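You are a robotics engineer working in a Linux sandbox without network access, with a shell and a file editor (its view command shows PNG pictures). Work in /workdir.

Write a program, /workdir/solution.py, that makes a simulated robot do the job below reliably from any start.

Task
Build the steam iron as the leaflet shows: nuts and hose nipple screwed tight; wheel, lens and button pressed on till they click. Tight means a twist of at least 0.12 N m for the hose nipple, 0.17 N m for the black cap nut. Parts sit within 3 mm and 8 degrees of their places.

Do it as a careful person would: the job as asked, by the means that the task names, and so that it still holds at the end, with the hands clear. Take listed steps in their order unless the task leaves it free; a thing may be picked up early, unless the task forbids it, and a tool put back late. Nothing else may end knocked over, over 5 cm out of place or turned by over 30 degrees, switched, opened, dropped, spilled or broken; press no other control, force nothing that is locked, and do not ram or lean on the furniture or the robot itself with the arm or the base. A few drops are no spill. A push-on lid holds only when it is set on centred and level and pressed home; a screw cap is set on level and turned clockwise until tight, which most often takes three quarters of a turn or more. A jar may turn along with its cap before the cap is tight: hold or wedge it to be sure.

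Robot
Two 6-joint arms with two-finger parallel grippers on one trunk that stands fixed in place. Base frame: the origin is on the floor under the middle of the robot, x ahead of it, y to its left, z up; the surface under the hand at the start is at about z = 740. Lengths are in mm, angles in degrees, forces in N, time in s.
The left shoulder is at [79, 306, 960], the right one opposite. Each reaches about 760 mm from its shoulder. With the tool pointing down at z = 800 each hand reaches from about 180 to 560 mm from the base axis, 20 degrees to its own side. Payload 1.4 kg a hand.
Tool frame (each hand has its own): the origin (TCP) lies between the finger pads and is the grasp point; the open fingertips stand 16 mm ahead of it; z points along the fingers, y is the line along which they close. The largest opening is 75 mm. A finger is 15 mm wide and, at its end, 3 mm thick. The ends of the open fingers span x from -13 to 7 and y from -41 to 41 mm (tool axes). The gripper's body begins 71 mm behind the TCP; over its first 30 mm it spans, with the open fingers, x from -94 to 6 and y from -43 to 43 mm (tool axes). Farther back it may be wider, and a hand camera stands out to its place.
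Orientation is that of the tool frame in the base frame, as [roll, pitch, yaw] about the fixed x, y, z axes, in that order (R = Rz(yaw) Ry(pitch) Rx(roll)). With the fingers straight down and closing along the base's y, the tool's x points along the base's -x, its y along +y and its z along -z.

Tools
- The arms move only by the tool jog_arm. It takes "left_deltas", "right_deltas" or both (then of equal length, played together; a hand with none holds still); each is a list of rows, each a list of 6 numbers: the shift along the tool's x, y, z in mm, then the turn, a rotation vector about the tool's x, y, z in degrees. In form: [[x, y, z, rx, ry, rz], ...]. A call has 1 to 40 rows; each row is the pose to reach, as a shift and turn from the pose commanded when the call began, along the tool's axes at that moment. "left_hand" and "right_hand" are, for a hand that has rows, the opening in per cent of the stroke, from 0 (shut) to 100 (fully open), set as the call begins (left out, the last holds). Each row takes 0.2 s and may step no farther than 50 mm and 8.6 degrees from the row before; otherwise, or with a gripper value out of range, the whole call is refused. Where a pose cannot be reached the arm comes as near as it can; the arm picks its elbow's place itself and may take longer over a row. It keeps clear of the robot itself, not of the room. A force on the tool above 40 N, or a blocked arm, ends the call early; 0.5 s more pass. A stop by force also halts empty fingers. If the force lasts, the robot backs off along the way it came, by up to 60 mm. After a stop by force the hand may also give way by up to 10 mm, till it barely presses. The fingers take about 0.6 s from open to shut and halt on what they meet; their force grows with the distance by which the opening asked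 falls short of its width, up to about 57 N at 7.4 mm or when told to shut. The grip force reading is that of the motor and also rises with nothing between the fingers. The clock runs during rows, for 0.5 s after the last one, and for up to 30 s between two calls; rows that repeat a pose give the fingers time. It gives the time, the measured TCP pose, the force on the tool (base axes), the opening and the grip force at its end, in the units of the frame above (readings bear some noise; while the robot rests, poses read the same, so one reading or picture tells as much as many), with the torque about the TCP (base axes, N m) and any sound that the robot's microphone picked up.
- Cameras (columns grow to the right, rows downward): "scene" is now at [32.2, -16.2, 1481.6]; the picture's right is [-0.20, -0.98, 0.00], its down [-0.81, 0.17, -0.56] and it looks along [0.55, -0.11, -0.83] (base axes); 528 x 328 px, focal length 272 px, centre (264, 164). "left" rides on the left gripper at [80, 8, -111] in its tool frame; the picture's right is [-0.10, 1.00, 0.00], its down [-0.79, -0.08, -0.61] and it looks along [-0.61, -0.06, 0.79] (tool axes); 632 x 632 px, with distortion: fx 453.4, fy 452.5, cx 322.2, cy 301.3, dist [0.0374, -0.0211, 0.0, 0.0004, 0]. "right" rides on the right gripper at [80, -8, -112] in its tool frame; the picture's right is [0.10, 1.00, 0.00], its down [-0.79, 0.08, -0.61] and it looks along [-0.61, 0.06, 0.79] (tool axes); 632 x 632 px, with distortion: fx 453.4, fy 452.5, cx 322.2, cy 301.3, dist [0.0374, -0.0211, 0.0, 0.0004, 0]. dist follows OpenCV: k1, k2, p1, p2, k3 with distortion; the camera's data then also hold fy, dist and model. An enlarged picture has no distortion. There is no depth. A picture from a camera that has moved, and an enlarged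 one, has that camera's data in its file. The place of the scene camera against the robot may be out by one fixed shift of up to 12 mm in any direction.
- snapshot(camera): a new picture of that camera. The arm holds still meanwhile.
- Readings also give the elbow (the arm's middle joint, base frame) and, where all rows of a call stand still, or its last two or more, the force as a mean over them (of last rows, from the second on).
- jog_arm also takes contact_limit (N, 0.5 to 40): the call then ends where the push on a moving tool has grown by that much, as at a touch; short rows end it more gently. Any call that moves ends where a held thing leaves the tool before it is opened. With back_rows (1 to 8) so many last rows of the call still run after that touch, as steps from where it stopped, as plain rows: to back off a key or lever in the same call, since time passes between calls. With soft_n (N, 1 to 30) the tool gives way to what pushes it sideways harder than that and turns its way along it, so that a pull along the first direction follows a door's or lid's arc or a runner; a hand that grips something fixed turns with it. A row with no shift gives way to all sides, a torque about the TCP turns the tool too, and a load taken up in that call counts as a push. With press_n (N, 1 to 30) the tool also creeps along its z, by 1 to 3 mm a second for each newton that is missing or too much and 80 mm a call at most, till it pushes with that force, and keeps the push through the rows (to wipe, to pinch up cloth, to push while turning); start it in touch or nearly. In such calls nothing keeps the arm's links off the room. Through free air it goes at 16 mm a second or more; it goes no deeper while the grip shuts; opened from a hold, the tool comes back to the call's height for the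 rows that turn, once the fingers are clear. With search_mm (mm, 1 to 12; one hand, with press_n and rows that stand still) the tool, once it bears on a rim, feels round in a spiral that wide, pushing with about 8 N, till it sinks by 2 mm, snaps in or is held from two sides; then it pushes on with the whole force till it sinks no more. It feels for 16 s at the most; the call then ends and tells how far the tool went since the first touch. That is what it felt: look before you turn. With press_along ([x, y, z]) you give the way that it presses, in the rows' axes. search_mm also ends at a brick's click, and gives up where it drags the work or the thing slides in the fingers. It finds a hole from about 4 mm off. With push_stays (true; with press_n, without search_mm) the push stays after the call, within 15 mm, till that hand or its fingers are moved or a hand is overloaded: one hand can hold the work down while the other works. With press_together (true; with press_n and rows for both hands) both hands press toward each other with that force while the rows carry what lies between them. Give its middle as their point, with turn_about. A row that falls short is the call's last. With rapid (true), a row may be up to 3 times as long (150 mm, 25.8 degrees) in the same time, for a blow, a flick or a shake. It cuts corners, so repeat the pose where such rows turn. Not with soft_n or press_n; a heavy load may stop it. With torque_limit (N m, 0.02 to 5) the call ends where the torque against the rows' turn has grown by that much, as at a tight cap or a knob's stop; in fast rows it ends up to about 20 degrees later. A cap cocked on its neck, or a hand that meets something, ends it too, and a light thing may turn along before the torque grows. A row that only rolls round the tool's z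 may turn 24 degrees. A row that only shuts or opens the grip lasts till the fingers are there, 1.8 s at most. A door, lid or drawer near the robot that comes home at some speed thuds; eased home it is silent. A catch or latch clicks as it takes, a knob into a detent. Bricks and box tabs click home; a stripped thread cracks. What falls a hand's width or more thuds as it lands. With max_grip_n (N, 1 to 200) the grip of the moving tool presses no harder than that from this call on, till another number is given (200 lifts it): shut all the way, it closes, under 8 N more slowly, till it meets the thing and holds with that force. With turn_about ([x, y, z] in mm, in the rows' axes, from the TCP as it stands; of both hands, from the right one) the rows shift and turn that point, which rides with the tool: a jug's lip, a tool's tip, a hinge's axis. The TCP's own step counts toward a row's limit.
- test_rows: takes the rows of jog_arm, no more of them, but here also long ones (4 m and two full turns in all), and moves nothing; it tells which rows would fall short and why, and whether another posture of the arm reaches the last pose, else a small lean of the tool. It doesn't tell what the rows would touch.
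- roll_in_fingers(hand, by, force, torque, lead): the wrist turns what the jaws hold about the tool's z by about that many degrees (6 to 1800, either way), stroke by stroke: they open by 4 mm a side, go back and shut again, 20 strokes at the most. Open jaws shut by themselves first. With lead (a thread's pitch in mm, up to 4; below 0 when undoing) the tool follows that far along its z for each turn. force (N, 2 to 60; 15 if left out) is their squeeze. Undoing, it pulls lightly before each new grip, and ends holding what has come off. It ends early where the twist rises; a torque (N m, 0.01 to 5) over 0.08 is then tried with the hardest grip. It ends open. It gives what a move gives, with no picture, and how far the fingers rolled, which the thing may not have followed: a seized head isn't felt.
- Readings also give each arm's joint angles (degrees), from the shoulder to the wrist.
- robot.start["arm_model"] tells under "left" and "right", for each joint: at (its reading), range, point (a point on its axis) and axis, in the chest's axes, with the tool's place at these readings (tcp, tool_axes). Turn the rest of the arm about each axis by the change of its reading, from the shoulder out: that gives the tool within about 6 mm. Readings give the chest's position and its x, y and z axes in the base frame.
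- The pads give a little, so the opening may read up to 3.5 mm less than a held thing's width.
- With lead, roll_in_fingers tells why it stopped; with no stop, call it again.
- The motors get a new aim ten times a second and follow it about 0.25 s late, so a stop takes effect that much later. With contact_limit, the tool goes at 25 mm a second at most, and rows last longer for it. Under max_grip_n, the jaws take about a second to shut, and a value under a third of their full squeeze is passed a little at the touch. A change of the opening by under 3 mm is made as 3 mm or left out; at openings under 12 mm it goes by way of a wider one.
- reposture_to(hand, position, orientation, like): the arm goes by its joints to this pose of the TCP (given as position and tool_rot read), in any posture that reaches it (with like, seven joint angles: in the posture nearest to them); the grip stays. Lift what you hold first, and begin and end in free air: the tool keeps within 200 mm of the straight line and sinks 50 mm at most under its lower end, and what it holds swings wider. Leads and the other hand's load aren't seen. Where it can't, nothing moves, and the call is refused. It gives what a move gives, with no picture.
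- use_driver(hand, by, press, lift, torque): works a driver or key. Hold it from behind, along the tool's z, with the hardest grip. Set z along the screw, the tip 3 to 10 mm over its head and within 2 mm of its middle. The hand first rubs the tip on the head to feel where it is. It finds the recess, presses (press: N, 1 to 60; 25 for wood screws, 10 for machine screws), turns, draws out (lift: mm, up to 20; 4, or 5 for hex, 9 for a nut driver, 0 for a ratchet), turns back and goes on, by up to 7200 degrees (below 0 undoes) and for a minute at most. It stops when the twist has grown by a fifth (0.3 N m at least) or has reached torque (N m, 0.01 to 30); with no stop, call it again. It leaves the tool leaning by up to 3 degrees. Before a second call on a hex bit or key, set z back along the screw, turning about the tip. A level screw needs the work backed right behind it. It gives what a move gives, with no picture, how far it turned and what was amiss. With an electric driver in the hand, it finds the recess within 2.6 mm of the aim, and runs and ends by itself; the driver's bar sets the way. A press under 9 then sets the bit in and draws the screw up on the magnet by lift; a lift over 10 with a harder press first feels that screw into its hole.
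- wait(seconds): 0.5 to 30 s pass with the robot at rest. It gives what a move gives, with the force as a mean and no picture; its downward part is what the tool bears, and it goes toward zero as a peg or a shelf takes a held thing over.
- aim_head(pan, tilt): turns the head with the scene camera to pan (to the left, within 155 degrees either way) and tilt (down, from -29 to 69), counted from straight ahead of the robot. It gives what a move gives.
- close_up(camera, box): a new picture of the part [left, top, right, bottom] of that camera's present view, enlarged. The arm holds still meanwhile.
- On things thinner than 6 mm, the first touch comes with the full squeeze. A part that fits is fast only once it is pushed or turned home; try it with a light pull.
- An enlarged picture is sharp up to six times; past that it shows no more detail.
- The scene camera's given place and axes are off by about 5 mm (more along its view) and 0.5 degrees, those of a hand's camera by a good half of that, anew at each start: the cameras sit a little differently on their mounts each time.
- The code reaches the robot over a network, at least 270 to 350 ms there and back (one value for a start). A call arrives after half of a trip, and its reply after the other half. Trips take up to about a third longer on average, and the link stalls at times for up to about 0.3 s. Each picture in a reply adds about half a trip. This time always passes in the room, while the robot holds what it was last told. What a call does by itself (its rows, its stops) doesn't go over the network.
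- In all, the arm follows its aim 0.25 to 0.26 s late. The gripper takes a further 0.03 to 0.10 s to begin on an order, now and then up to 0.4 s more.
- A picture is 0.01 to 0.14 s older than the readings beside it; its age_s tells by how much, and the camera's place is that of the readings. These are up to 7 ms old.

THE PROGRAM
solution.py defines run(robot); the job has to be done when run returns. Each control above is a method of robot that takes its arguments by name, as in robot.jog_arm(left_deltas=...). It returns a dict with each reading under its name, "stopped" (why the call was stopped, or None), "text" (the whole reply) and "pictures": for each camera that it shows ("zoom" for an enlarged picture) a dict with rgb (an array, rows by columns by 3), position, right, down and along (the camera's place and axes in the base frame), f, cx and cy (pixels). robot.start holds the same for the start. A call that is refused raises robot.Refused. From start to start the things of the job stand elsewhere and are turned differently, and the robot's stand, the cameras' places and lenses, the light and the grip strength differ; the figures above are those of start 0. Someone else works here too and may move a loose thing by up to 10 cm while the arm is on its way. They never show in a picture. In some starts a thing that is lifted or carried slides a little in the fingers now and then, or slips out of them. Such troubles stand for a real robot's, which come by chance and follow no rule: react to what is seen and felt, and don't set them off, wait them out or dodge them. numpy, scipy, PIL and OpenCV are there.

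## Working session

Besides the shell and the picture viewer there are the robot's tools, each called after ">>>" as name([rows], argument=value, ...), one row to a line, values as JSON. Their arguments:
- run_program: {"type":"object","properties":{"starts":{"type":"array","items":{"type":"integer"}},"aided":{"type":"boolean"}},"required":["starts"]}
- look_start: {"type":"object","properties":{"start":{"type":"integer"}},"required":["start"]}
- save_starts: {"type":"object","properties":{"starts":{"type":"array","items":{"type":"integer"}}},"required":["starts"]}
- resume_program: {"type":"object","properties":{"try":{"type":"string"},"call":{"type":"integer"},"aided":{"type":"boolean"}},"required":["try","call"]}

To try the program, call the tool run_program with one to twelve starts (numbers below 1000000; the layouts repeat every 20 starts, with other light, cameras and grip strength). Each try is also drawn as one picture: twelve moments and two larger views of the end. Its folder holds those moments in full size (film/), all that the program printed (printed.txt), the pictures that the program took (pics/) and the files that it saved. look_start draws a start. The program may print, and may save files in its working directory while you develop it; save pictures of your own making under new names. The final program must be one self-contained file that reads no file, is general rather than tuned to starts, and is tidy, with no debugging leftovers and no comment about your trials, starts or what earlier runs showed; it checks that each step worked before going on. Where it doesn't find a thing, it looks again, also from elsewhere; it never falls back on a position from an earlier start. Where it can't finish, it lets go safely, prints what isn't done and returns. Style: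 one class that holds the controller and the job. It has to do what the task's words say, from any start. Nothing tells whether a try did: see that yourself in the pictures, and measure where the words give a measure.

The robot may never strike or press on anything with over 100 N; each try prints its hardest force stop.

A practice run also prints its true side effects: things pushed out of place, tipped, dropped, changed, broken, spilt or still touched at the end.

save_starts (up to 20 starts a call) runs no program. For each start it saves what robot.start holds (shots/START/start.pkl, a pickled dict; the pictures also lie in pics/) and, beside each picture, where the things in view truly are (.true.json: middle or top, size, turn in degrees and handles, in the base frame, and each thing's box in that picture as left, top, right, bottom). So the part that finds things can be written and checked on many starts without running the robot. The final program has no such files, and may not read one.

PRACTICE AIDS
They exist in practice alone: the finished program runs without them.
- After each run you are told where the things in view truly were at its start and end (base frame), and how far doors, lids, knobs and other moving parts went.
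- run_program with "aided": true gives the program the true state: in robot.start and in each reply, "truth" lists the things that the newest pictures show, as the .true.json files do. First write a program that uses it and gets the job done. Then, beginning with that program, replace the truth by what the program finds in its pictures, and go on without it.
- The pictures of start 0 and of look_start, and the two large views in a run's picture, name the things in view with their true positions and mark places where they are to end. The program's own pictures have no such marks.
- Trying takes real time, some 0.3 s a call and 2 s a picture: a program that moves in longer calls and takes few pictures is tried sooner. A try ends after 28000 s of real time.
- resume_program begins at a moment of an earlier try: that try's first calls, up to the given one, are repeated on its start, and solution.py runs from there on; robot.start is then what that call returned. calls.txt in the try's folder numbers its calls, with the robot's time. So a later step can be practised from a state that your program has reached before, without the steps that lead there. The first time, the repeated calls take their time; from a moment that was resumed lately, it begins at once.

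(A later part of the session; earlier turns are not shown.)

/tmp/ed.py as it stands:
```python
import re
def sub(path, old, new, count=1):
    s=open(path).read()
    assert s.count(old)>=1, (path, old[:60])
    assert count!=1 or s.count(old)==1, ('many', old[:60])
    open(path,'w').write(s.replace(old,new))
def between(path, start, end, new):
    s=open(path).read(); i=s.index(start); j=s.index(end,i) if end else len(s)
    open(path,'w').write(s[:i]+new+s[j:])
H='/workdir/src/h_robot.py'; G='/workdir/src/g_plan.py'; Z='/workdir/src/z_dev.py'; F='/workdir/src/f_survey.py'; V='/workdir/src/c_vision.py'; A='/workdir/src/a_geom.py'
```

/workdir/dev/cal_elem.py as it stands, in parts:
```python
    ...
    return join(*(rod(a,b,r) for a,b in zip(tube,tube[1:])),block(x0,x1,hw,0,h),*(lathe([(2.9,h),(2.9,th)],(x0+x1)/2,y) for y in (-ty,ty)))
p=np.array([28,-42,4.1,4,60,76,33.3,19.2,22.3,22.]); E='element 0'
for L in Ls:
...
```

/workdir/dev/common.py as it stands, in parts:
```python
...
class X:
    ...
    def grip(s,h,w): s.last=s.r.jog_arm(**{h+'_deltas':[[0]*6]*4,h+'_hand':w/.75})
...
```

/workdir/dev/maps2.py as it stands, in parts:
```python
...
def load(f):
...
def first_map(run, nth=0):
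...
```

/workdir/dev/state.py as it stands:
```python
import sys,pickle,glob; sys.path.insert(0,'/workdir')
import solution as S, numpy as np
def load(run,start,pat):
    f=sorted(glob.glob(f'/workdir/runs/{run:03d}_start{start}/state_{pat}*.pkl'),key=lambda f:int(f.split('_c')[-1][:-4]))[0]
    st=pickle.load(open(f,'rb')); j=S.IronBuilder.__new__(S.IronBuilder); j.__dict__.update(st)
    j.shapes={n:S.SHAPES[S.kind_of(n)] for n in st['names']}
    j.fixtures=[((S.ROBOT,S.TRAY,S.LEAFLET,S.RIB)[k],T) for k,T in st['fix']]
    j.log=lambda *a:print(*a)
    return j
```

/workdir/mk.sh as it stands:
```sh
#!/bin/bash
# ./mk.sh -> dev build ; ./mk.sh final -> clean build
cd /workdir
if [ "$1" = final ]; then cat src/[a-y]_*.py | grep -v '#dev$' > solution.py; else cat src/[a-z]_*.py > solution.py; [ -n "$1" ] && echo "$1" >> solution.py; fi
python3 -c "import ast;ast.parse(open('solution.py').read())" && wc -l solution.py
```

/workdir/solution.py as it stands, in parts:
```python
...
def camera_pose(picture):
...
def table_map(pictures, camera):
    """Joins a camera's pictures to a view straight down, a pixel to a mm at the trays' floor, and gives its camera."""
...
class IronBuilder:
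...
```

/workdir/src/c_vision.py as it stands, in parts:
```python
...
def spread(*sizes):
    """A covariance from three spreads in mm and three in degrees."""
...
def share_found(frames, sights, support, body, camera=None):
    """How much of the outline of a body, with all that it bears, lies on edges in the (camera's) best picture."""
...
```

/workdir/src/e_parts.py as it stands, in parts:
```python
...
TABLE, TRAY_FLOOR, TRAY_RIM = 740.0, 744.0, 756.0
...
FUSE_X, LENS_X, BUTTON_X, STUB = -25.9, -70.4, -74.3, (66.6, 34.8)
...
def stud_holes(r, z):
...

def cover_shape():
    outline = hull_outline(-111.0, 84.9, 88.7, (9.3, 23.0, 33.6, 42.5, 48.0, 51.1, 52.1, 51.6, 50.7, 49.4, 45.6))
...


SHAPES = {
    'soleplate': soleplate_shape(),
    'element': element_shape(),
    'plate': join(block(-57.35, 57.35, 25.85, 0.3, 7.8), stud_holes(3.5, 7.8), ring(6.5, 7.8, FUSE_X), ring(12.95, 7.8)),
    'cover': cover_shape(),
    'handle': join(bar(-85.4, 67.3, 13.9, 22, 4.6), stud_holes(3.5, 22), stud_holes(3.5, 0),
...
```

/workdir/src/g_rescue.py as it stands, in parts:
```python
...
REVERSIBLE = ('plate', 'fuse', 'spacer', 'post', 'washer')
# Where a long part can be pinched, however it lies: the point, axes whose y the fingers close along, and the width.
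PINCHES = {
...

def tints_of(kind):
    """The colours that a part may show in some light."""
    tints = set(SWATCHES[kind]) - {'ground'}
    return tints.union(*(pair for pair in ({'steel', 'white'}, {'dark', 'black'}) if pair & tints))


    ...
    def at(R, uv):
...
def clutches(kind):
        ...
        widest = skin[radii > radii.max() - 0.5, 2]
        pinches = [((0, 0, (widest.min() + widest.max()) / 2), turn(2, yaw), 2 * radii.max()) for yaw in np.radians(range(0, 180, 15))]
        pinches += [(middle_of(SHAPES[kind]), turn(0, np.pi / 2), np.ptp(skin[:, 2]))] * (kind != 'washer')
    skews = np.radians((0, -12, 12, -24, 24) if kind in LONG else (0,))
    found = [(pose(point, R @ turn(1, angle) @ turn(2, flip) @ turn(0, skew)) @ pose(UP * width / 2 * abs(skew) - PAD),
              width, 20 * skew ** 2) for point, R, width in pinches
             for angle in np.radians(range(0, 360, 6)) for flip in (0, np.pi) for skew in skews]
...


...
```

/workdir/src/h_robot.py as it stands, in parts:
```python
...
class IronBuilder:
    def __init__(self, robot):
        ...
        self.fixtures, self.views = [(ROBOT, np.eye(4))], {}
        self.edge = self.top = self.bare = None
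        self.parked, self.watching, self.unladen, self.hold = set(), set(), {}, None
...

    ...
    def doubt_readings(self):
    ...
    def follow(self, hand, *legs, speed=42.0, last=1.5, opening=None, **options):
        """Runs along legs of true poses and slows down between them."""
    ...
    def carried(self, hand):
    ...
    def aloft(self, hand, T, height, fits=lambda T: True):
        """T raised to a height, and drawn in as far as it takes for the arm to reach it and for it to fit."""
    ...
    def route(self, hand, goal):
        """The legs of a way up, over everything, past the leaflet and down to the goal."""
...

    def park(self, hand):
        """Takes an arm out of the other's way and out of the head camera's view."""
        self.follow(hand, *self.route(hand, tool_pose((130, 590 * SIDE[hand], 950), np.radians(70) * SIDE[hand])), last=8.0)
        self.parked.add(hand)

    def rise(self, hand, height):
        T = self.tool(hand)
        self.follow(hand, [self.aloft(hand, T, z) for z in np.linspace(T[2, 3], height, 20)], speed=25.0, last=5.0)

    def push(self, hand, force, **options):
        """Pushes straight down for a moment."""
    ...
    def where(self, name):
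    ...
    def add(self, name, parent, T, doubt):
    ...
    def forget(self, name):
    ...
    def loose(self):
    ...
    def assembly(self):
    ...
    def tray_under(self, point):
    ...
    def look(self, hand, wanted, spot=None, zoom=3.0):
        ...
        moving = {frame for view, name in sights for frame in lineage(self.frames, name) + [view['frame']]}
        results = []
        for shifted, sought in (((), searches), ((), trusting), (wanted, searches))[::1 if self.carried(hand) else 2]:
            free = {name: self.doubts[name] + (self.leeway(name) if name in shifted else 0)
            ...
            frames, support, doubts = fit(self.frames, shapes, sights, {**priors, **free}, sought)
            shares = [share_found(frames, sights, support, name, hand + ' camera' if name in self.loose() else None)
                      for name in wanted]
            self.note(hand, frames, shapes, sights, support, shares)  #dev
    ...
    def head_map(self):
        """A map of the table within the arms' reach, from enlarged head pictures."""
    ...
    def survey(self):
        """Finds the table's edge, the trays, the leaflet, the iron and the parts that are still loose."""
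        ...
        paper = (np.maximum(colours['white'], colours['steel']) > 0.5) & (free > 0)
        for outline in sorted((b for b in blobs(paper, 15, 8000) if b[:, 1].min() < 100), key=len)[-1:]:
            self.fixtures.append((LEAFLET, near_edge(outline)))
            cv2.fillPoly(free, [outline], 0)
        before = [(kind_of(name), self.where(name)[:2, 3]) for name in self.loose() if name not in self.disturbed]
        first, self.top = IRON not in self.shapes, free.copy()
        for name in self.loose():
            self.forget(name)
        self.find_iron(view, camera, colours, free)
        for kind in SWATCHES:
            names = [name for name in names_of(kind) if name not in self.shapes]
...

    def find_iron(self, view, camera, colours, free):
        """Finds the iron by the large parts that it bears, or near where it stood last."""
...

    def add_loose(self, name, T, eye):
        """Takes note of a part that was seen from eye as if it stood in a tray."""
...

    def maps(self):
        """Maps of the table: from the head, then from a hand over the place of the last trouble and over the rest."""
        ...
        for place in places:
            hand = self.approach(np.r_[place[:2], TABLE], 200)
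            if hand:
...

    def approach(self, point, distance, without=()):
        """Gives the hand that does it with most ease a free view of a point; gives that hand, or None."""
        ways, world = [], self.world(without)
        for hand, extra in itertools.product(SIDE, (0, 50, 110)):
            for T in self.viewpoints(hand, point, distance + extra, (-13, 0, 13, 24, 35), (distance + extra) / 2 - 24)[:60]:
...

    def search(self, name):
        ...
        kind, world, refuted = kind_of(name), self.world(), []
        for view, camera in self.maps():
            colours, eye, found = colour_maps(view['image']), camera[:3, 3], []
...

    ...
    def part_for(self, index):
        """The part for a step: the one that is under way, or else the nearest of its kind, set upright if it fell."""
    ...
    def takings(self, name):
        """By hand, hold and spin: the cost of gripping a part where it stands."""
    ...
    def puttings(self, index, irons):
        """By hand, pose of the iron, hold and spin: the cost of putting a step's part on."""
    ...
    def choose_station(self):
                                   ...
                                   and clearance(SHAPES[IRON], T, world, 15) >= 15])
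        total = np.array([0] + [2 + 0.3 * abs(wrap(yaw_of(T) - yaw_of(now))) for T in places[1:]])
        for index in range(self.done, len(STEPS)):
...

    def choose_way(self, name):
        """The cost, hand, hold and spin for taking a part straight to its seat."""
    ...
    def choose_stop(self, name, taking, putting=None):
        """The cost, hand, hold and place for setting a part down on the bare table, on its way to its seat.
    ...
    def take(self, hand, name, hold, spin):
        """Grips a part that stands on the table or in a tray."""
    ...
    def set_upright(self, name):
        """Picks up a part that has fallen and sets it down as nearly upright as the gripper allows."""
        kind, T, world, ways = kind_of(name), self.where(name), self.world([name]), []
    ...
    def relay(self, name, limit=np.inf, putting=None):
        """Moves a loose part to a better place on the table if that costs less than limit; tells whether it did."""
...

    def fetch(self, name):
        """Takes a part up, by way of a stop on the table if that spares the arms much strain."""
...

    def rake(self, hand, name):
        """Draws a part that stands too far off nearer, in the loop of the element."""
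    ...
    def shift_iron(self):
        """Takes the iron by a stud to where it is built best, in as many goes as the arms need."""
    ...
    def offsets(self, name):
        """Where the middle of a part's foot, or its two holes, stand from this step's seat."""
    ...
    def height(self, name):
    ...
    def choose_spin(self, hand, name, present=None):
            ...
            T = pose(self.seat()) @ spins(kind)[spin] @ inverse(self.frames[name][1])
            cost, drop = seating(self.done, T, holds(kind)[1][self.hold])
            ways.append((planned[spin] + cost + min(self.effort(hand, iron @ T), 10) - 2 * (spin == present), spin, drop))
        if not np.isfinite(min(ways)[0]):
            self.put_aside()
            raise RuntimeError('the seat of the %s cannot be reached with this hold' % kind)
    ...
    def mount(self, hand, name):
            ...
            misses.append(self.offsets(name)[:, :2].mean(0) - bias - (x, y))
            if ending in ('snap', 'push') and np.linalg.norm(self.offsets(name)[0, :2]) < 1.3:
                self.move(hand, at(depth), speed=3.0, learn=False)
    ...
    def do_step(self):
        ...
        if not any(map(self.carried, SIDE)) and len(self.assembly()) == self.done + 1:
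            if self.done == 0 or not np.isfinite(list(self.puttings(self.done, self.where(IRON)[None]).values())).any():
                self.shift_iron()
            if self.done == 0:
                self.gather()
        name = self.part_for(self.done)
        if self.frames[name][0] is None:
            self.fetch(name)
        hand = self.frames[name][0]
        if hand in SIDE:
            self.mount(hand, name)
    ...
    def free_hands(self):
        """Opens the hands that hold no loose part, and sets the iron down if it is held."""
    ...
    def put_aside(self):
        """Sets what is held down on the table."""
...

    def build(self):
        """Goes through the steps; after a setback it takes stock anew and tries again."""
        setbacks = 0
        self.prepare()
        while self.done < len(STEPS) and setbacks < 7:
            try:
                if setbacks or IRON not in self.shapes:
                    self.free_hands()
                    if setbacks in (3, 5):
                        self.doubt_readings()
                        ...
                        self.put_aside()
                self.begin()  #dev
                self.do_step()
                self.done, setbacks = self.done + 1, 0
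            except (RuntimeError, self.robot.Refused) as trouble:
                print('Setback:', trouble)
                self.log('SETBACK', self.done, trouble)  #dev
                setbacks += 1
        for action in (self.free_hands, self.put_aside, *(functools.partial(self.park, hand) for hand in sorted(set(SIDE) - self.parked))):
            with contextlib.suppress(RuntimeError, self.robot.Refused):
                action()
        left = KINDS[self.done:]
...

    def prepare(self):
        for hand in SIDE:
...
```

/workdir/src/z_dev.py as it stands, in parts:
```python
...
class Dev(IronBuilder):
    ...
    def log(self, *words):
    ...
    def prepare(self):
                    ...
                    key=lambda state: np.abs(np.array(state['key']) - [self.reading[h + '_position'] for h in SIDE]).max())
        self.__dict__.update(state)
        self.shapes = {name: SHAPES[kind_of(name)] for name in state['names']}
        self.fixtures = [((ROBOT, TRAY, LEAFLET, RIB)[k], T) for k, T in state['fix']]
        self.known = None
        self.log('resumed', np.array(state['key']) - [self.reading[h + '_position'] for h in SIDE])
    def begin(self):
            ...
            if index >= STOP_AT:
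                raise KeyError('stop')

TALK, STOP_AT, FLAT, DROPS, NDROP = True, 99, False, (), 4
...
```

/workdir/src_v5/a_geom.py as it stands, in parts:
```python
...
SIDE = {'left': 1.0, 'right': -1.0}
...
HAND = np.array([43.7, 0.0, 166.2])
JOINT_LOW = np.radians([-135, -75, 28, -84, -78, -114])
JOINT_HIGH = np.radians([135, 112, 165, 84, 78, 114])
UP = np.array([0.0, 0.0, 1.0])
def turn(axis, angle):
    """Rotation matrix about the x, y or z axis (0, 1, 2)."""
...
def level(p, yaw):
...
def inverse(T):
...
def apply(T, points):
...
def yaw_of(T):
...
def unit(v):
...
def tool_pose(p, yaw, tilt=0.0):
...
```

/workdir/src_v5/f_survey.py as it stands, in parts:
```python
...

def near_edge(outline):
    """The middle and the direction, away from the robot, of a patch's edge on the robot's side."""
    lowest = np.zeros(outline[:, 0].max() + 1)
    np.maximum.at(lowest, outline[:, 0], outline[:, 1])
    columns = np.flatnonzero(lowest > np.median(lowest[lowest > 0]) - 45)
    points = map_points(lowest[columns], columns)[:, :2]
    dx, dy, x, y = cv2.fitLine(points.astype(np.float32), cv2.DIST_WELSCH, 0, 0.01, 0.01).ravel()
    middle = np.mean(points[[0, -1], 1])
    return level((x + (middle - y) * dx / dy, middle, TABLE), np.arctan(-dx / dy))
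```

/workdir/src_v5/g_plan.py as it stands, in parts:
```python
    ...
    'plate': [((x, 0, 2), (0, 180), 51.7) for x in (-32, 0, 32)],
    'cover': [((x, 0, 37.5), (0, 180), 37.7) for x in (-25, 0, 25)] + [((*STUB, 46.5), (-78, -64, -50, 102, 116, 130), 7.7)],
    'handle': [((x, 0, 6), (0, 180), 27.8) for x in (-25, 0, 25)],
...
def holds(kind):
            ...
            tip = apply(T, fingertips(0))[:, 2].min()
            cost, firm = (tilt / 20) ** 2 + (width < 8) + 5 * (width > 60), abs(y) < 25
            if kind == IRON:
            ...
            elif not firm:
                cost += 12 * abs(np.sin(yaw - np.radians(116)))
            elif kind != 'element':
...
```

```bash
cd /workdir && cp -r src src_v6 && cat > /tmp/e1.py <<'P'
import sys; sys.path.insert(0,'/tmp')
from ed import *
R='/workdir/src/g_rescue.py'; E='/workdir/src/e_parts.py'
sub(A,"[-135, -75, 28,","[-135, -45, 28,")
# park
between(H,"    def park(self, hand):","    def rise(self",'''    def park(self, hand):
        """Takes an arm out of the other's way and out of the head camera's view; what it holds stays over the table."""
        place = np.array([130, 590 * SIDE[hand], 950])
        if self.carried(hand):
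            places = spots((self.edge[0, 3] + 110,), np.arange(520, 100, -20) * SIDE[hand], 950)
            place = next((point for point in places if lies_on(self.top, point + circle(90, 0, 8))), places[-1])
        self.follow(hand, *self.route(hand, self.aloft(hand, tool_pose(place, bearing(hand, place)), 0)), last=8.0)
        self.parked.add(hand)

''')
sub(H,'''            shares = [share_found(frames, sights, support, name, hand + ' camera' if name in self.loose() else None)
                      for name in wanted]''','''            shares = [share_found(frames, sights, support, name, hand + ' camera' if name in own else None) for name in wanted]''')
sub(H,'''        results = []
        for shifted, sought''','''        results, own = [], self.loose() + [IRON] * (wanted == [IRON])
        for shifted, sought''')
# survey
sub(H,'''        for outline in sorted((b for b in blobs(paper, 15, 8000) if b[:, 1].min() < 100), key=len)[-1:]:
            self.fixtures.append((LEAFLET, near_edge(outline)))
            cv2.fillPoly(free, [outline], 0)
''','''        for outline in sorted((b for b in blobs(paper, 15, 8000) if b[:, 1].min() < 100), key=len)[-1:]:
            self.fixtures.append((LEAFLET, near_edge(outline)))
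            beyond = apply(inverse(near_edge(outline)), map_points(*outline.T[::-1]))[:, 0] > -4
            cv2.fillConvexPoly(free, cv2.convexHull(outline[beyond]), 0)
''')
sub(H,'''        self.find_iron(view, camera, colours, free)
        for kind in SWATCHES:''','''        if not self.find_iron(view, camera) and not any(self.find_iron(*other) for other in self.hand_maps()):
            raise RuntimeError('the iron was not found')
        for name in self.assembly():
            paint(free, view, camera, self.where(name), self.shapes[name], 0)
        for kind in SWATCHES:''')
between(H,"    def find_iron(self","    def add_loose(self",'''    def find_iron(self, view, camera):
        """Seeks the iron on a map, by the large parts that it bears and where it stood last; tells whether it was found."""
        fitted = {name: self.frames[name][1] for name in self.assembly() if name != IRON}
        marks = {kind_of(name): T for name, T in fitted.items() if kind_of(name) in ('cover', 'handle')} or {IRON: np.eye(4)}
        guesses, colours = [(0.6, self.where(IRON))] if IRON in self.shapes else [], colour_maps(view['image'])
        for kind, place in marks.items():
            found = likely_poses(view, camera, colours, kind, TABLE + place[2, 3], self.top > 0, 4)
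            guesses += [(0.6 if fitted else score, lifted(T, -place[2, 3])) for score, T in found]
        found = [refined(view, camera, IRON, T, score, fitted) for score, T in guesses]
        self.log('survey iron', [(round(float(score), 2), T[:2, 3].round().tolist(), round(np.degrees(yaw_of(T)))) for score, T in found])  #dev
        score, T = max(found, key=lambda found: found[0], default=(0, None))
        if score < (0.25 if fitted else 0.44):
            return False
        self.add(IRON, None, T, spread(3, 3, 0.1, 0.05, 0.05, 2))
        return True

''')
between(H,"    def maps(self):","            hand = self.approach(np.r_[place",'''    def hand_maps(self):
        """Maps of the table from a hand: over the place of the last trouble, the iron, the middle and the trays."""
        places = [self.trouble_at, *(self.where(name)[:3, 3] for name in self.assembly()[:1]), apply(self.edge, (230, 0, 0))]
        for place in places + [T[:3, 3] for shape, T in self.fixtures if shape is TRAY]:
''')
sub(H,"for view, camera in self.maps():","for view, camera in itertools.chain([self.head_map()], self.hand_maps()):")
sub(H,"        for hand, extra in itertools.product(SIDE, (0, 50, 110)):","        for hand, extra in itertools.product([hand for hand in SIDE if not self.carried(hand)], (0, 50, 110)):")
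between(F,"def near_edge(outline):",None,'''def near_edge(outline):
    """The middle and the direction, away from the robot, of a patch's straight edge on the robot's side."""
    lowest = np.zeros(outline[:, 0].max() + 1)
    np.maximum.at(lowest, outline[:, 0], outline[:, 1])
    points = map_points(lowest, np.arange(len(lowest)))[lowest > 0]
    points = max((points[np.abs((points - a) @ np.cross(UP, unit(b - a))) < 4] for a, b in itertools.combinations(points[::25], 2)), key=len)
    slope, x = np.polyfit(points[:, 1], points[:, 0], 1)
    middle = np.mean(points[[0, -1], 1])
    return level((x + slope * middle, middle, TABLE), -np.arctan(slope))
''')
# spin
sub(H,'''            cost, drop = seating(self.done, T, holds(kind)[1][self.hold])
''','''            cost, drop = seating(self.done, T, holds(kind)[1][self.hold])
            if kind in LONG and not np.isfinite(cost):
                cost, drop = seating(self.done, seatings(self.done)[0][self.hold, spin], holds(kind)[1][self.hold])
''')
sub(H,"if ending in ('snap', 'push') and np.linalg.norm(self.offsets(name)[0, :2]) < 1.3:","if ending in ('snap', 'push') and np.linalg.norm(self.offsets(name)[0, :2]) < 1 and self.height(name) < way_in + 2:")
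# fetch
between(H,"    def fetch(self, name):","    def rake(self",'''    def fetch(self):
        """Takes up the part for this step, by way of a stop on the table if it is hemmed in or the arms are spared."""
        for stops in range(4):
            name = self.part_for(self.done)
            cost, hand, hold, spin = self.choose_way(name)
            self.log('way', name, cost, hand, hold, spin)  #dev
            if cost < 9 or stops > 1 and np.isfinite(cost) or stops == 3:
                break
            if not self.relay(name, cost - 4):
                if np.isfinite(cost):
                    break
                self.set_upright(name)
        if not np.isfinite(cost):
            raise RuntimeError('the %s cannot be brought to its seat' % kind_of(name))
        self.take(hand, name, hold, spin)

''')
sub(H,'''        name = self.part_for(self.done)
        if self.frames[name][0] is None:
            self.fetch(name)
        hand = self.frames[name][0]
''','''        if self.part_for(self.done) in self.loose():
            self.fetch()
        name = self.part_for(self.done)
        hand = self.frames[name][0]
''')
sub(H,'"""Picks up a part that has fallen and sets it down as nearly upright as the gripper allows."""','"""Picks up a part that has fallen or is hemmed in, and sets it down as nearly upright as the gripper allows."""')
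sub(H,'''            if self.done == 0 or not np.isfinite(list(self.puttings(self.done, self.where(IRON)[None]).values())).any():
                self.shift_iron()
''','''            reached = np.isfinite(list(self.puttings(self.done, self.where(IRON)[None]).values())).any()
            if self.station is None or span(gap(self.station, self.where(IRON))) > 35 or not reached:
                self.shift_iron()
                self.station = self.where(IRON)
''')
sub(H,"self.edge = self.top = self.bare = None","self.edge = self.top = self.bare = self.station = None")
sub(H,"[0] + [2 + 0.3 * abs(","[0] + [(8 if self.done else 2) + 0.3 * abs(")
between(H,"                if setbacks or IRON not in self.shapes:","                self.begin()  #dev",'''                if setbacks or IRON not in self.shapes:
                    self.take_stock(setbacks)
''')
sub(H,'''    def build(self):''','''    def take_stock(self, setbacks):
        """Empties the hands and finds everything anew; the more setbacks there were, the less is taken on trust."""
        self.free_hands()
        if setbacks in (3, 5):
            self.doubt_readings()
        if any(map(self.carried, SIDE)):
            self.find_iron(*self.head_map())
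            self.put_aside()
        if not any(map(self.carried, SIDE)):
            self.survey()
        if setbacks in (2, 4):
            self.disturbed |= set(names_of(KINDS[self.done])) & set(self.loose())

    def build(self):''')
sub(H,"            except (RuntimeError, self.robot.Refused) as trouble:","            except troubles as trouble:")
sub(H,"        setbacks = 0\n        self.prepare()","        setbacks, troubles = 0, (RuntimeError, ValueError, LookupError, self.robot.Refused)\n        self.prepare()")
sub(H,"            with contextlib.suppress(RuntimeError, self.robot.Refused):\n                action()","            with contextlib.suppress(*troubles):\n                action()")
sub(H,"                self.log('SETBACK', self.done, trouble)  #dev","                self.log('SETBACK', self.done, trouble, '' if isinstance(trouble, RuntimeError) else traceback.format_exc())  #dev")
# pinches
between(R,"# Where a long part can be pinched","\n\n\ndef tints_of",'''# Where a long part can be pinched, however it lies: the point, axes whose y the fingers close along, width and cost.
PINCHES = {
    'element': [((68, y, z), turn(2, np.pi / 2), 15.8, cost) for y in (-21, 0, 21) for z, cost in ((17.5, 0), (21, 4))]
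    + [((68, 0, z), np.eye(3), 66, cost) for z, cost in ((11, 0), (20.5, 4))],
    'plate': [((x, 0, 8), np.eye(3), 51.7, 0) for x in range(-48, 49, 16)] + [((0, y, 8), np.eye(3), 14, 5) for y in (-19, 19)],
    'cover': [((x, 0, 44), np.eye(3), 37.7, 0) for x in range(-50, 51, 25)],
    'handle': [((x, 0, z), turn(0, roll), width, cost) for x in range(-50, 31, 20)
               for z, roll, width, cost in ((12, 0, 27.8, 0), (12, np.pi / 2, 22, 0), (20, 0, 27.8, 4))],
}''')
sub(R,"2 * radii.max()) for yaw in np.radians(range(0, 180, 15))]","2 * radii.max(), 0)\n                   for yaw in np.radians(range(0, 180, 15))]")
sub(R,"np.ptp(skin[:, 2]))] * (kind != 'washer')","np.ptp(skin[:, 2]), 0)] * (kind != 'washer')")
sub(R,"width, 20 * skew ** 2) for point, R, width in pinches","width, cost + 20 * skew ** 2) for point, R, width, cost in pinches")
sub(E,'''def cover_shape():''','''def plate_shape():
    shape = join(block(-57.35, 57.35, 25.85, 0.3, 7.8), stud_holes(3.5, 7.8), ring(6.5, 7.8, FUSE_X), ring(12.95, 7.8))
    sides = [((s * 11, s * 57.35), (-25.85, 25.85)) for s in (1, -1)] + [((-57.35, 57.35), (s * 12, s * 25.85)) for s in (1, -1)]
    return dict(shape, solids=make_shape(hulls=[cuboid(xs, ys, (0.3, 7.8)) for xs, ys in sides])['solids'])


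def cover_shape():''')
sub(E,"""join(block(-57.35, 57.35, 25.85, 0.3, 7.8), stud_holes(3.5, 7.8), ring(6.5, 7.8, FUSE_X), ring(12.95, 7.8)),
    'cover'""","""plate_shape(),
    'cover'""")
between(Z,"    def fetch(self, name):","    def prepare(self):","")
sub(Z,"raise KeyError('stop')","raise ZeroDivisionError('stop')")
sub(Z,"        self.__dict__.update(state)\n","        self.__dict__.update(state)\n        if 'station' not in state and self.done:\n            self.station = level((0, 0, 0), 0) if FLAT else self.where(IRON)\n")
P
python3 /tmp/e1.py && ./mk.sh && sed -n 60,92p src/b_shapes.py && sed -n 1,140p src/c_vision.py
```

```text
2536 solution.py
    T = pose(a, np.c_[UP, np.cross(axis, UP), axis])
    return make_shape(cones=[(T, (r, 0), (r, length))],
                      hulls=[apply(T, np.vstack([circle(r, 0, 12), circle(r, length, 12)]))])


def raised(outline, z):
    return np.c_[outline, np.full(len(outline), z)]


def mirrored(half):
    """A closed outline from its half with y >= 0."""
    return np.array(list(half) + [(x, -y) for x, y in half[::-1] if y > 0], float)


def slab(outline, z0, z1, foot=True, uprights=()):
    top, bottom = raised(outline, z1), raised(outline, z0)
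    return join(wire(top, True), *([wire(bottom, True)] if foot else []),
                *(wire([bottom[k], top[k]]) for k in uprights), make_shape(hulls=[np.vstack([top, bottom])]))


def block(x0, x1, half, z0, z1, foot=True):
    return slab(mirrored([(x0, half), (x1, half)]), z0, z1, foot, range(4))


def bar(x0, x1, half, height, radius):
    """A box with rounded edges, of which only the contours show."""
    low, high = np.array([x0, -half, 0]) + radius, np.array([x1, half, height]) - radius
    corners = np.array([(x, y, z) for z in (low[2], high[2])
                        for x, y in ((low[0], low[1]), (high[0], low[1]), (high[0], high[1]), (low[0], high[1]))])
    rods = [rod(corners[k], corners[k // 4 * 4 + (k + 1) % 4], radius) for k in range(8)]
    uprights = [lathe([(radius, low[2]), (radius, high[2])], x, y, ()) for x, y, _ in corners[:4]]
    ball = radius * unit(np.array([(x, y, z) for x in (-1, 0, 1) for y in (-1, 0, 1) for z in (-1, 0, 1)], float))
    return make_shape(cones=join(*rods, *uprights)['cones'], hulls=[(corners[:, None] + ball).reshape(-1, 3)])


# ----------------------------------------------------------------------------- fitting shapes to pictures

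def world_pose(frames, name):
    """frames maps a name to (parent, pose in the parent); the base frame is None."""
    if name is None:
        return np.eye(4)
    parent, T = frames[name]
    return world_pose(frames, parent) @ T


def lineage(frames, name):
    return [] if name is None else [name] + lineage(frames, frames[name][0])


def make_view(picture, frame):
    """An undistorted picture with its colour gradients; frame names its camera."""
    f, centre = np.array([picture['f'], picture.get('fy', picture['f'])]), np.array([picture['cx'], picture['cy']]) - 0.5
    image = np.asarray(picture['rgb'], np.float32)
    if 'dist' in picture:
        lens = np.array([[f[0], 0, centre[0]], [0, f[1], centre[1]], [0, 0, 1]])
        maps = cv2.initUndistortRectifyMap(lens, np.asarray(picture['dist'], float), None, lens, image.shape[1::-1], cv2.CV_32FC2)
        image = sample(image, maps[0])
    image = cv2.GaussianBlur(image, (0, 0), 1.0)
    gx, gy = (cv2.Sobel(image, cv2.CV_32F, dx, 1 - dx, scale=1 / 8) for dx in (1, 0))
    noise = float(np.median(np.sqrt((gx * gx).sum(2))))
    return {'frame': frame, 'image': image, 'gx': gx, 'gy': gy, 'floor': max(3.0 * noise, 0.8), 'f': f, 'centre': centre,
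            'size': np.array(image.shape[1::-1])}


def project(view, camera, points):
    local = (np.asarray(points, float) - camera[:3, 3]) @ camera[:3, :3]
    return view['centre'] + view['f'] * local[..., :2] / np.maximum(local[..., 2:], 1e-3), local


def sample(image, uv):
    return cv2.remap(image, uv[..., 0].astype(np.float32), uv[..., 1].astype(np.float32), cv2.INTER_LINEAR,
                     borderMode=cv2.BORDER_REPLICATE)


def outline_of(shape, eye):
    """Points and directions of a shape's creases and of its contours as seen from eye."""
    points, directions = [shape['points']], [shape['directions']]
    for T, (r0, z0), (r1, z1) in shape['cones']:
        e = (eye - T[:3, 3]) @ T[:3, :3]
        cosine = (r0 + (r1 - r0) / (z1 - z0) * (e[2] - z0)) / max(np.hypot(e[0], e[1]), 1e-6)
        if abs(cosine) < 1:
            for angle in np.arctan2(e[1], e[0]) + np.array([-1, 1]) * np.arccos(cosine):
                c, s = np.cos(angle), np.sin(angle)
                p, d = line_samples(*apply(T, [(r0 * c, r0 * s, z0), (r1 * c, r1 * s, z1)]))
                points.append(p)
                directions.append(d)
    return np.vstack(points), np.vstack(directions)


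def blocked(shape, eye, points, margin):
    """Which points lie behind one of the shape's convex solids, these grown by margin."""
    hidden = np.zeros(len(points), bool)
    rays = points - eye
    for normals, offsets, centre, radius in shape['solids']:
        along = np.clip(rays @ (centre - eye) / (rays * rays).sum(1), 0, 1)
        near = np.flatnonzero(~hidden & (np.linalg.norm(eye + along[:, None] * rays - centre, axis=1) < radius + margin))
        if len(near) and (normals @ eye + offsets).max() > margin:
            slope = rays[near] @ normals.T
            t = (margin - offsets - normals @ eye) / np.where(np.abs(slope) < 1e-9, 1e-9, slope)
            hidden[near] = np.where(slope < 0, t, 0).max(1).clip(0) < np.where(slope >= 0, t, 1).min(1).clip(None, 1)
    return hidden


def hidden_points(frames, shapes, eye, points, own=None):
    """Which world points the bodies hide from eye; what may shift against own hides a little more."""
    hidden = np.zeros(len(points), bool)
    for name, shape in shapes.items():
        back = inverse(world_pose(frames, name))
        together = own is not None and lineage(frames, name)[-1] == lineage(frames, own)[-1]
        margin = -0.15 if together else shape['margin']
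        hidden[~hidden] = blocked(shape, apply(back, eye), apply(back, points[~hidden]), margin)
    return hidden


def model_edges(frames, shapes, view, name, spacing=5.0):
    """The visible edge samples of a body, thinned out: their points and directions in its own frame."""
    camera, T = world_pose(frames, view['frame']), world_pose(frames, name)
    points, directions = outline_of(shapes[name], apply(inverse(T), camera[:3, 3]))
    uv, local = project(view, camera, apply(T, points))
    keep = np.flatnonzero((local[:, 2] > 20) & (uv > 4).all(1) & (uv < view['size'] - 5).all(1))
    keep = keep[~hidden_points(frames, shapes, camera[:3, 3], apply(T, points[keep]), name)]
    step = project(view, camera, apply(T, points[keep] + 0.1 * directions[keep]))[0] - uv[keep]
    travelled = np.cumsum(np.minimum(np.linalg.norm(np.diff(uv[keep], axis=0, prepend=0), axis=1), spacing))
    first = np.diff(travelled // spacing, prepend=-1) > 0
    keep = keep[first & (np.linalg.norm(step, axis=1) * local[keep, 2] > 0.03 * view['f'][0])]
    return points[keep], directions[keep]


def edge_geometry(frames, view, name, points, directions):
    """Pixels, pixel normals, world points and the pixel shift along the normal for each mm that a point moves."""
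    camera, T = world_pose(frames, view['frame']), world_pose(frames, name)
    world = apply(T, points)
    uv, local = project(view, camera, world)
    tangent = unit(project(view, camera, apply(T, points + 0.1 * directions))[0] - uv)
    normal = np.c_[-tangent[:, 1], tangent[:, 0]]
    scaled = normal * view['f'] / local[:, 2:]
    lever = np.c_[scaled, -(scaled * local[:, :2]).sum(1) / local[:, 2]] @ camera[:3, :3].T
    return uv, normal, world, lever


def edge_candidates(view, uv, normal, reach):
    """Offsets along each normal at which the picture has an edge of that direction, and how clear it is (0 to 1)."""
    steps = np.arange(-reach - 1.0, reach + 2.0)
    tangent = np.c_[normal[:, 1], -normal[:, 0]]
    line = uv[:, None] + steps[None, :, None] * normal[:, None]
    gx, gy = (sum(sample(view[g], line + k * tangent[:, None]) for k in (-1.5, 0, 1.5)) / 3 for g in ('gx', 'gy'))
    across, along = (np.linalg.norm(gx * v[:, None, None, 0] + gy * v[:, None, None, 1], axis=2)
                     for v in (normal, tangent))
    before, here, after = across[:, :-2], across[:, 1:-1], across[:, 2:]
    peak = (here > before) & (here >= after) & (here > view['floor']) & (along[:, 1:-1] < 0.5 * here)
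    offsets = steps[1:-1] + np.where(peak, 0.5 * (before - after) / np.minimum(before - 2 * here + after, -1e-6), 0)
    return offsets, peak * (here - view['floor']) / (here + 2.0 * view['floor'])


def edge_maps(view):
    """Half-size maps of how clear an edge is, for eight directions of its normal."""
    if 'maps' not in view:
        gx, gy = (cv2.resize(view[g], None, fx=0.5, fy=0.5, interpolation=cv2.INTER_AREA) for g in ('gx', 'gy'))
        xx, xy, yy = (gx * gx).sum(2), (gx * gy).sum(2), (gy * gy).sum(2)
        strength = np.sqrt(xx + yy)
        clear = np.clip(strength - 0.7 * view['floor'], 0, None) / (strength + 2.0 * view['floor'])
        direction = np.arctan2(2 * xy, xx - yy)
        maps = [clear * np.clip(np.cos(direction - k * np.pi / 4), 0, 1) ** 4 for k in range(8)]
        view['maps'] = [cv2.GaussianBlur(m, (0, 0), 0.8) - 0.7 * cv2.GaussianBlur(m, (0, 0), 4.0) for m in maps]
    return view['maps']


def best_shift(view, uv, normal, reach, spins, growths):
    """Shifts, spins and scales the samples till they lie best on edges; gives the score and the pixels moved so."""
    r = int(reach / 2) + 1
    pad = 2 * r + 90
    maps = [np.pad(m, pad) for m in edge_maps(view)]
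    stride = len(uv) // 400 + 1
```

```bash
cd /workdir && cat > dev/t_survey2.py <<'P'
import sys; sys.path.insert(0,'/workdir'); sys.path.insert(0,'/workdir/dev')
from maps2 import *
import os,time,re; os.chdir('/tmp')
import solution as S
class R: pass
for run in sys.argv[1:]:
    sc,pics=first_map('/workdir/'+run)
    r=R(); r.start=pickle.load(open('/workdir/shots/0/start.pkl','rb')); j=S.IronBuilder(r); out=[]
    j.log=lambda *a:out.append(a)
    j.head_map=lambda:S.table_map(pics,S.camera_pose(sc))
    t=time.time(); j.survey()
    L=[T for s,T in j.fixtures if s is S.LEAFLET][0]
    old=pickle.load(open(sorted(glob.glob('/workdir/'+run+'/state_00_*'),key=lambda f:int(f.split('_c')[-1][:-4]))[0],'rb'))
    Lo=[T for k,T in old['fix'] if k==2][0]
    f=lambda T:'%s %.1f'%(T[:2,3].round(),np.degrees(S.yaw_of(T)))
    print(run[5:],len(j.shapes),'edge',f(j.edge),'|',f(old['edge']),'leaf',f(L),'|',f(Lo),'iron',f(j.where('soleplate')),out[0][1][0][0],'%.1fs'%(time.time()-t),flush=True)
P
python3 dev/t_survey2.py runs/021_start* runs/017_start{3,5,7,8,11,13,17,19}
```

```text
021_start100 19 edge [ 323. -107.] -0.1 | [ 323. -107.] -0.1 leaf [ 716. -121.] -1.9 | [ 716. -127.] -1.9 iron [ 522. -145.] -157.2 0.77 4.9s
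021_start101 19 edge [192.  45.] 0.0 | [192.  45.] 0.0 leaf [569.  -4.] 1.1 | [569.  -2.] 1.1 iron [354. -10.] -10.8 0.79 4.6s
021_start102 19 edge [275.  81.] 0.5 | [275.  82.] 0.5 leaf [669.  93.] -0.7 | [669.  96.] -0.7 iron [471. 109.] -43.3 0.78 4.4s
021_start104 19 edge [219.  92.] -0.2 | [219.  98.] -0.2 leaf [625. 110.] -1.2 | [625. 113.] -1.2 iron [471.  99.] -31.6 0.79 5.0s
021_start106 19 edge [354. -95.] -0.3 | [354. -95.] -0.3 leaf [760. -98.] -1.1 | [ 759. -102.] -1.1 iron [ 561. -120.] -139.0 0.77 4.4s
021_start109 19 edge [191.  51.] 0.1 | [191.  52.] 0.1 leaf [577. -66.] 8.1 | [576. -60.] 8.1 iron [364.  87.] -141.7 0.78 4.2s
021_start110 19 edge [288. 102.] -0.6 | [288. 102.] -0.6 leaf [682. 126.] -0.8 | [682. 130.] -0.8 iron [427.  89.] -161.9 0.82 4.8s
021_start112 19 edge [234.  44.] -0.3 | [234.  45.] -0.3 leaf [631.  32.] 0.0 | [631.  34.] -0.0 iron [451.  18.] -111.2 0.78 4.8s
021_start114 19 edge [230.   2.] 0.4 | [230.   2.] 0.4 leaf [630.  18.] 1.9 | [630.  20.] 1.9 iron [453. -17.] -14.1 0.82 5.2s
021_start115 19 edge [192.   6.] -0.1 | [192.   6.] -0.1 leaf [557.   4.] -0.3 | [557.   3.] -0.3 iron [353. -25.] -64.8 0.79 4.5s
021_start116 19 edge [319.  59.] 0.1 | [319.  59.] 0.1 leaf [728.  74.] 0.4 | [728.  77.] 0.4 iron [545.  28.] -89.9 0.79 6.2s
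021_start118 19 edge [211.  94.] -0.0 | [211.  97.] -0.1 leaf [591.  49.] 1.3 | [441.  52.] 43.1 iron [441.  86.] -47.1 0.73 4.7s
017_start3 19 edge [208.  14.] 0.0 | [208.  14.] 0.0 leaf [608. -24.] -2.2 | [608. -27.] -2.2 iron [432.  46.] -136.8 0.77 4.9s
017_start5 19 edge [208.  -8.] -0.3 | [208.  -8.] -0.3 leaf [609.  28.] -3.2 | [609.  24.] -3.2 iron [413. -11.] 66.1 0.77 5.2s
017_start7 19 edge [279. 104.] -0.7 | [279. 104.] -0.7 leaf [685.  51.] -0.1 | [685.  54.] -0.0 iron [527.  73.] -97.1 0.78 4.3s
017_start8 19 edge [226. -32.] -0.4 | [226. -33.] -0.4 leaf [ 630. -105.] -5.4 | [ 629. -116.] -5.4 iron [479.   7.] 17.4 0.8 4.3s
017_start11 19 edge [316.  -3.] -0.0 | [316.  -3.] -0.0 leaf [715. -33.] 1.2 | [715. -34.] 1.2 iron [482.  18.] 153.9 0.8 4.5s
017_start13 19 edge [315.  40.] 0.3 | [315.  40.] 0.3 leaf [711.  62.] 4.4 | [710.  68.] 4.4 iron [494.  38.] 5.0 0.79 3.9s
017_start17 19 edge [225.  32.] 0.3 | [225.  32.] 0.3 leaf [624.  27.] -1.0 | [624.  26.] -1.0 iron [445.  33.] -70.4 0.79 4.6s
017_start19 19 edge [217.  90.] 0.3 | [217.  92.] 0.3 leaf [614. 122.] 4.1 | [613. 132.] 4.1 iron [377.  63.] -62.9 0.8 4.4s
```

```bash
cd /workdir && cat > /tmp/t2.py <<'P'
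import sys; sys.path.insert(0,'/workdir/dev')
from state import *
import time
def trial(j,name):
    j.grasp=lambda hand,name,grip,width:print('   grasp',hand,width,S.apply(grip,S.PAD).round(1),grip[:3,2].round(2))
    j.stop_over=lambda hand,name,place:print('   to',place[:3,3].round(),np.degrees(S.yaw_of(place)).round())
    t=time.time()
    print(j.choose_way(name)[0], j.choose_stop(name,{h:c.min(1) for h,c in j.takings(name).items()})[0])
    try: j.set_upright(name)
    except RuntimeError as e: print('   ',e)
    print('   t',time.time()-t)
j=load(21,100,'00_c79'); trial(j,'element 0')
j=load(21,106,'06_c587'); trial(j,'cover 6')
# parts against a rim
for run,s in ((21,100),(21,101),(21,106)):
  for name,half in (('plate 1',26),('handle 12',14)):
    j=load(run,s,'01_'); j.done=S.KINDS.index(name.split()[0])
    tray=j.tray_under(j.where(name)[:3,3]); loc=S.inverse(tray)@j.where(name)
    for n in j.loose():
        if n!=name and np.linalg.norm(j.where(n)[:2,3]-tray[:2,3])<220: j.forget(n)
    side=np.sign(S.apply(S.inverse(tray),(1000,0,0))[0])
    loc[0,3]=-side*(151-half); j.frames[name]=(None,tray@loc); print(s,name,j.where(name)[:3,3].round(),np.degrees(S.yaw_of(j.where(name))).round()); trial(j,name)
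P
python3 /tmp/t2.py
```

```text
inf inf
upright element 0 1 13.254571031568805 left 21.522486448599523 0.0 [448.19 390.   740.1 ]
   grasp left 15.8 [ 68.3 -20.5  19.5] [ 0.21  0.3  -0.93]
   to [448. 390. 740.] 0.0
   t 11.06881594657898
inf inf
upright cover 6 0 inf
    the cover cannot be picked up where it lies
   t 8.092734813690186Traceback (most recent call last):
  File "/tmp/t2.py", line 17, in <module>
    j=load(run,s,'01_'); j.done=S.KINDS.index(name.split()[0])
  File "/workdir/dev/state.py", line 4, in load
    f=sorted(glob.glob(f'/workdir/runs/{run:03d}_start{start}/state_{pat}*.pkl'),key=lambda f:int(f.split('_c')[-1][:-4]))[0]
      ~~~~~~~~~~~~~~~~~~~~~~~~~~~~~~~~~~~~~~~~~~~~~~~~~~~~~~~~~~~~~~~~~~~~~~~~~~~~~~~~~~~~~~~~~~~~~~~~~~~~~~~~~~~~~~~~~~~~^^^
IndexError: list index out of range
```

```bash
cd /workdir && cat > /tmp/e2.py <<'P'
import sys; sys.path.insert(0,'/tmp')
from ed import *
sub(G,"""for x in (-25, 0, 25)] + [((*STUB, 46.5), (-78, -64, -50, 102, 116, 130), 7.7)],""","""for x in (-25, 0, 25)] + [((*STUB, 46.5), (-78, -64, -50, 102, 116, 130), 7.7),
                                                                     ((LENS_X, 0, 45.8), (-104, -90, -76, 76, 90, 104), 8)],""")
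sub(G,"cost, firm = (tilt / 20) ** 2 + (width < 8) + 5 * (width > 60), abs(y) < 25","cost, firm = (tilt / 20) ** 2 + (width < 8) + 5 * (width > 60), kind != 'cover' or width > 10")
sub(G,"cost += 12 * abs(np.sin(yaw - np.radians(116)))","cost += 12 * abs(np.cos(yaw - np.arctan2(y, x))) + 4 * (x < 0)")
P
python3 /tmp/e2.py; ./mk.sh; sed -i 's/(21,100),(21,101),(21,106)/(21,101),(21,106),(21,116)/; s/load(run,s,.01_.)/load(run,s,"01_" if s!=116 else "00_c79")/' /tmp/t2.py; sed -i "s/^j=load(21,100.*//" /tmp/t2.py;  python3 /tmp/t2.py; ls runs/021_start106 | grep state; grep -h "^ *[0-9.]* c[0-9]* stop " runs/01[5-9]*/log.txt runs/021*/log.txt -H | awk '$6>80' | cut -c1-100
```

```text
2537 solution.py
inf inf
upright cover 6 0 inf
    the cover cannot be picked up where it lies
   t 8.762854814529419
101 plate 1 [229. 313. 744.] -82.0
inf inf
upright plate 1 61 7.375125318300221 left 0.0 0.0 [450. 330. 744.]
   grasp left 14.0 [ 0. 19.  8.] [ 0. -0. -1.]
   to [450. 330. 744.] -80.0
   t 9.646887302398682
101 handle 12 [ 218. -265.  744.] -84.0
inf inf
upright handle 12 47 9.161608180377193 right 11.999998806429343 0.0 [ 448.43 -231.09  744.  ]
   grasp right 27.8 [-10.   -0.6  17.2] [ 0.   -0.21 -0.98]
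   to [ 448. -231.  744.] 100.0
   t 10.504777908325195
106 plate 1 [423. 257. 744.] -84.0
inf inf
upright plate 1 74 6.4530383427946525 left 2.2588727323191835e-06 0.0 [480. 270. 744.]
   grasp left 14.0 [-0. 19.  8.] [ 0.  0. -1.]
   to [480. 270. 744.] 180.0
   t 5.942159652709961
106 handle 12 [ 435. -400.  744.] -94.0
inf inf
upright handle 12 67 8.364676307421071 right 4.829673072579911e-06 0.0 [ 440.95 -240.    740.  ]
   grasp right 27.8 [-10.  -0.  20.] [ 0.  0. -1.]
   to [ 441. -240.  740.] 180.0
   t 7.369563579559326
state_00_c16.pkl
state_00_c41.pkl
state_01_c187.pkl
state_02_c233.pkl
state_03_c346.pkl
state_04_c382.pkl
state_05_c526.pkl
state_06_c574.pkl
state_06_c587.pkl
state_06_c597.pkl
state_06_c617.pkl
state_06_c635.pkl
state_07_c716.pkl
state_07_c904.pkl
state_07_c959.pkl
state_08_c994.pkl
state_09_c1041.pkl
state_10_c1153.pkl
state_11_c1190.pkl
state_12_c1223.pkl
state_13_c1265.pkl
state_14_c1293.pkl
state_15_c1321.pkl
state_15_c1370.pkl
state_16_c1712.pkl
state_17_c1866.pkl
state_17_c1906.pkl
state_17_c1916.pkl
state_17_c1926.pkl
runs/016_start0/log.txt:  78.2 c42 stop 5.87 left 4 [540.   0.]
runs/016_start0/log.txt: 687.2 c396 stop 16.39 right 61 [ 540. -210.]
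runs/016_start0/log.txt: 734.8 c428 stop 16.70 right 61 [ 450. -240.]
runs/016_start13/log.txt: 191.8 c95 stop 6.22 left 4 [540.   0.]
runs/016_start13/log.txt: 437.1 c224 stop 12.27 left 15 [570. 300.]
runs/016_start13/log.txt: 655.1 c339 stop 12.19 right 55 [ 540. -480.]
runs/016_start16/log.txt: 110.2 c53 stop 7.04 left 3 [540.  30.]
runs/016_start16/log.txt: 610.9 c308 stop 13.24 right 57 [ 510. -450.]
runs/017_start11/log.txt:  86.5 c39 stop 13.59 left 4 [510. 480.]
runs/017_start11/log.txt: 235.1 c105 stop 15.09 left 15 [510.  90.]
runs/017_start11/log.txt: 655.1 c334 stop 9.37 right 61 [ 450. -510.]
runs/017_start13/log.txt: 148.9 c72 stop 12.64 left 15 [510. 510.]
runs/017_start13/log.txt: 202.1 c97 stop 11.88 left 15 [510. 510.]
runs/017_start13/log.txt: 240.5 c115 stop 4.93 left 3 [540.   0.]
runs/017_start13/log.txt: 650.2 c337 stop 10.07 right 70 [ 540. -480.]
runs/017_start6/log.txt: 276.6 c111 stop 15.39 left 5 [540. 450.]
runs/017_start6/log.txt: 438.3 c180 stop 12.47 left 15 [390.  60.]
runs/017_start7/log.txt: 120.3 c55 stop 8.89 left 6 [570. 360.]
runs/017_start7/log.txt: 179.0 c89 stop 4.26 left 3 [540.  30.]
runs/017_start8/log.txt: 130.8 c56 stop 2.77 left 2 [510.  30.]
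runs/021_start100/log.txt:  83.9 c38 stop 5.61 left 5 [540. -30.]
runs/021_start106/log.txt: 186.5 c85 stop 15.36 left 6 [570. 450.]
runs/021_start106/log.txt: 307.9 c138 stop 13.08 left 17 [600. 420.]
runs/021_start106/log.txt: 334.7 c151 stop 12.83 right 14 [ 600. -120.]
runs/021_start106/log.txt:1108.4 c617 stop 17.86 right 99 [ 540. -150.]
runs/021_start106/log.txt:1150.9 c642 stop 32.22 right 105 [540. -30.]
runs/021_start110/log.txt:  90.3 c46 stop 4.10 left 4 [570. 240.]
runs/021_start110/log.txt: 464.9 c250 stop 9.66 right 42 [ 420. -420.]
runs/021_start112/log.txt: 139.2 c69 stop 2.75 left 2 [480. 120.]
runs/021_start116/log.txt: 126.8 c64 stop 6.75 left 5 [540.  30.]Traceback (most recent call last):
  File "/tmp/t2.py", line 17, in <module>
    j=load(run,s,"01_" if s!=116 else "00_c79"); j.done=S.KINDS.index(name.split()[0])
  File "/workdir/dev/state.py", line 4, in load
    f=sorted(glob.glob(f'/workdir/runs/{run:03d}_start{start}/state_{pat}*.pkl'),key=lambda f:int(f.split('_c')[-1][:-4]))[0]
      ~~~~~~~~~~~~~~~~~~~~~~~~~~~~~~~~~~~~~~~~~~~~~~~~~~~~~~~~~~~~~~~~~~~~~~~~~~~~~~~~~~~~~~~~~~~~~~~~~~~~~~~~~~~~~~~~~~~~^^^
IndexError: list index out of range
```

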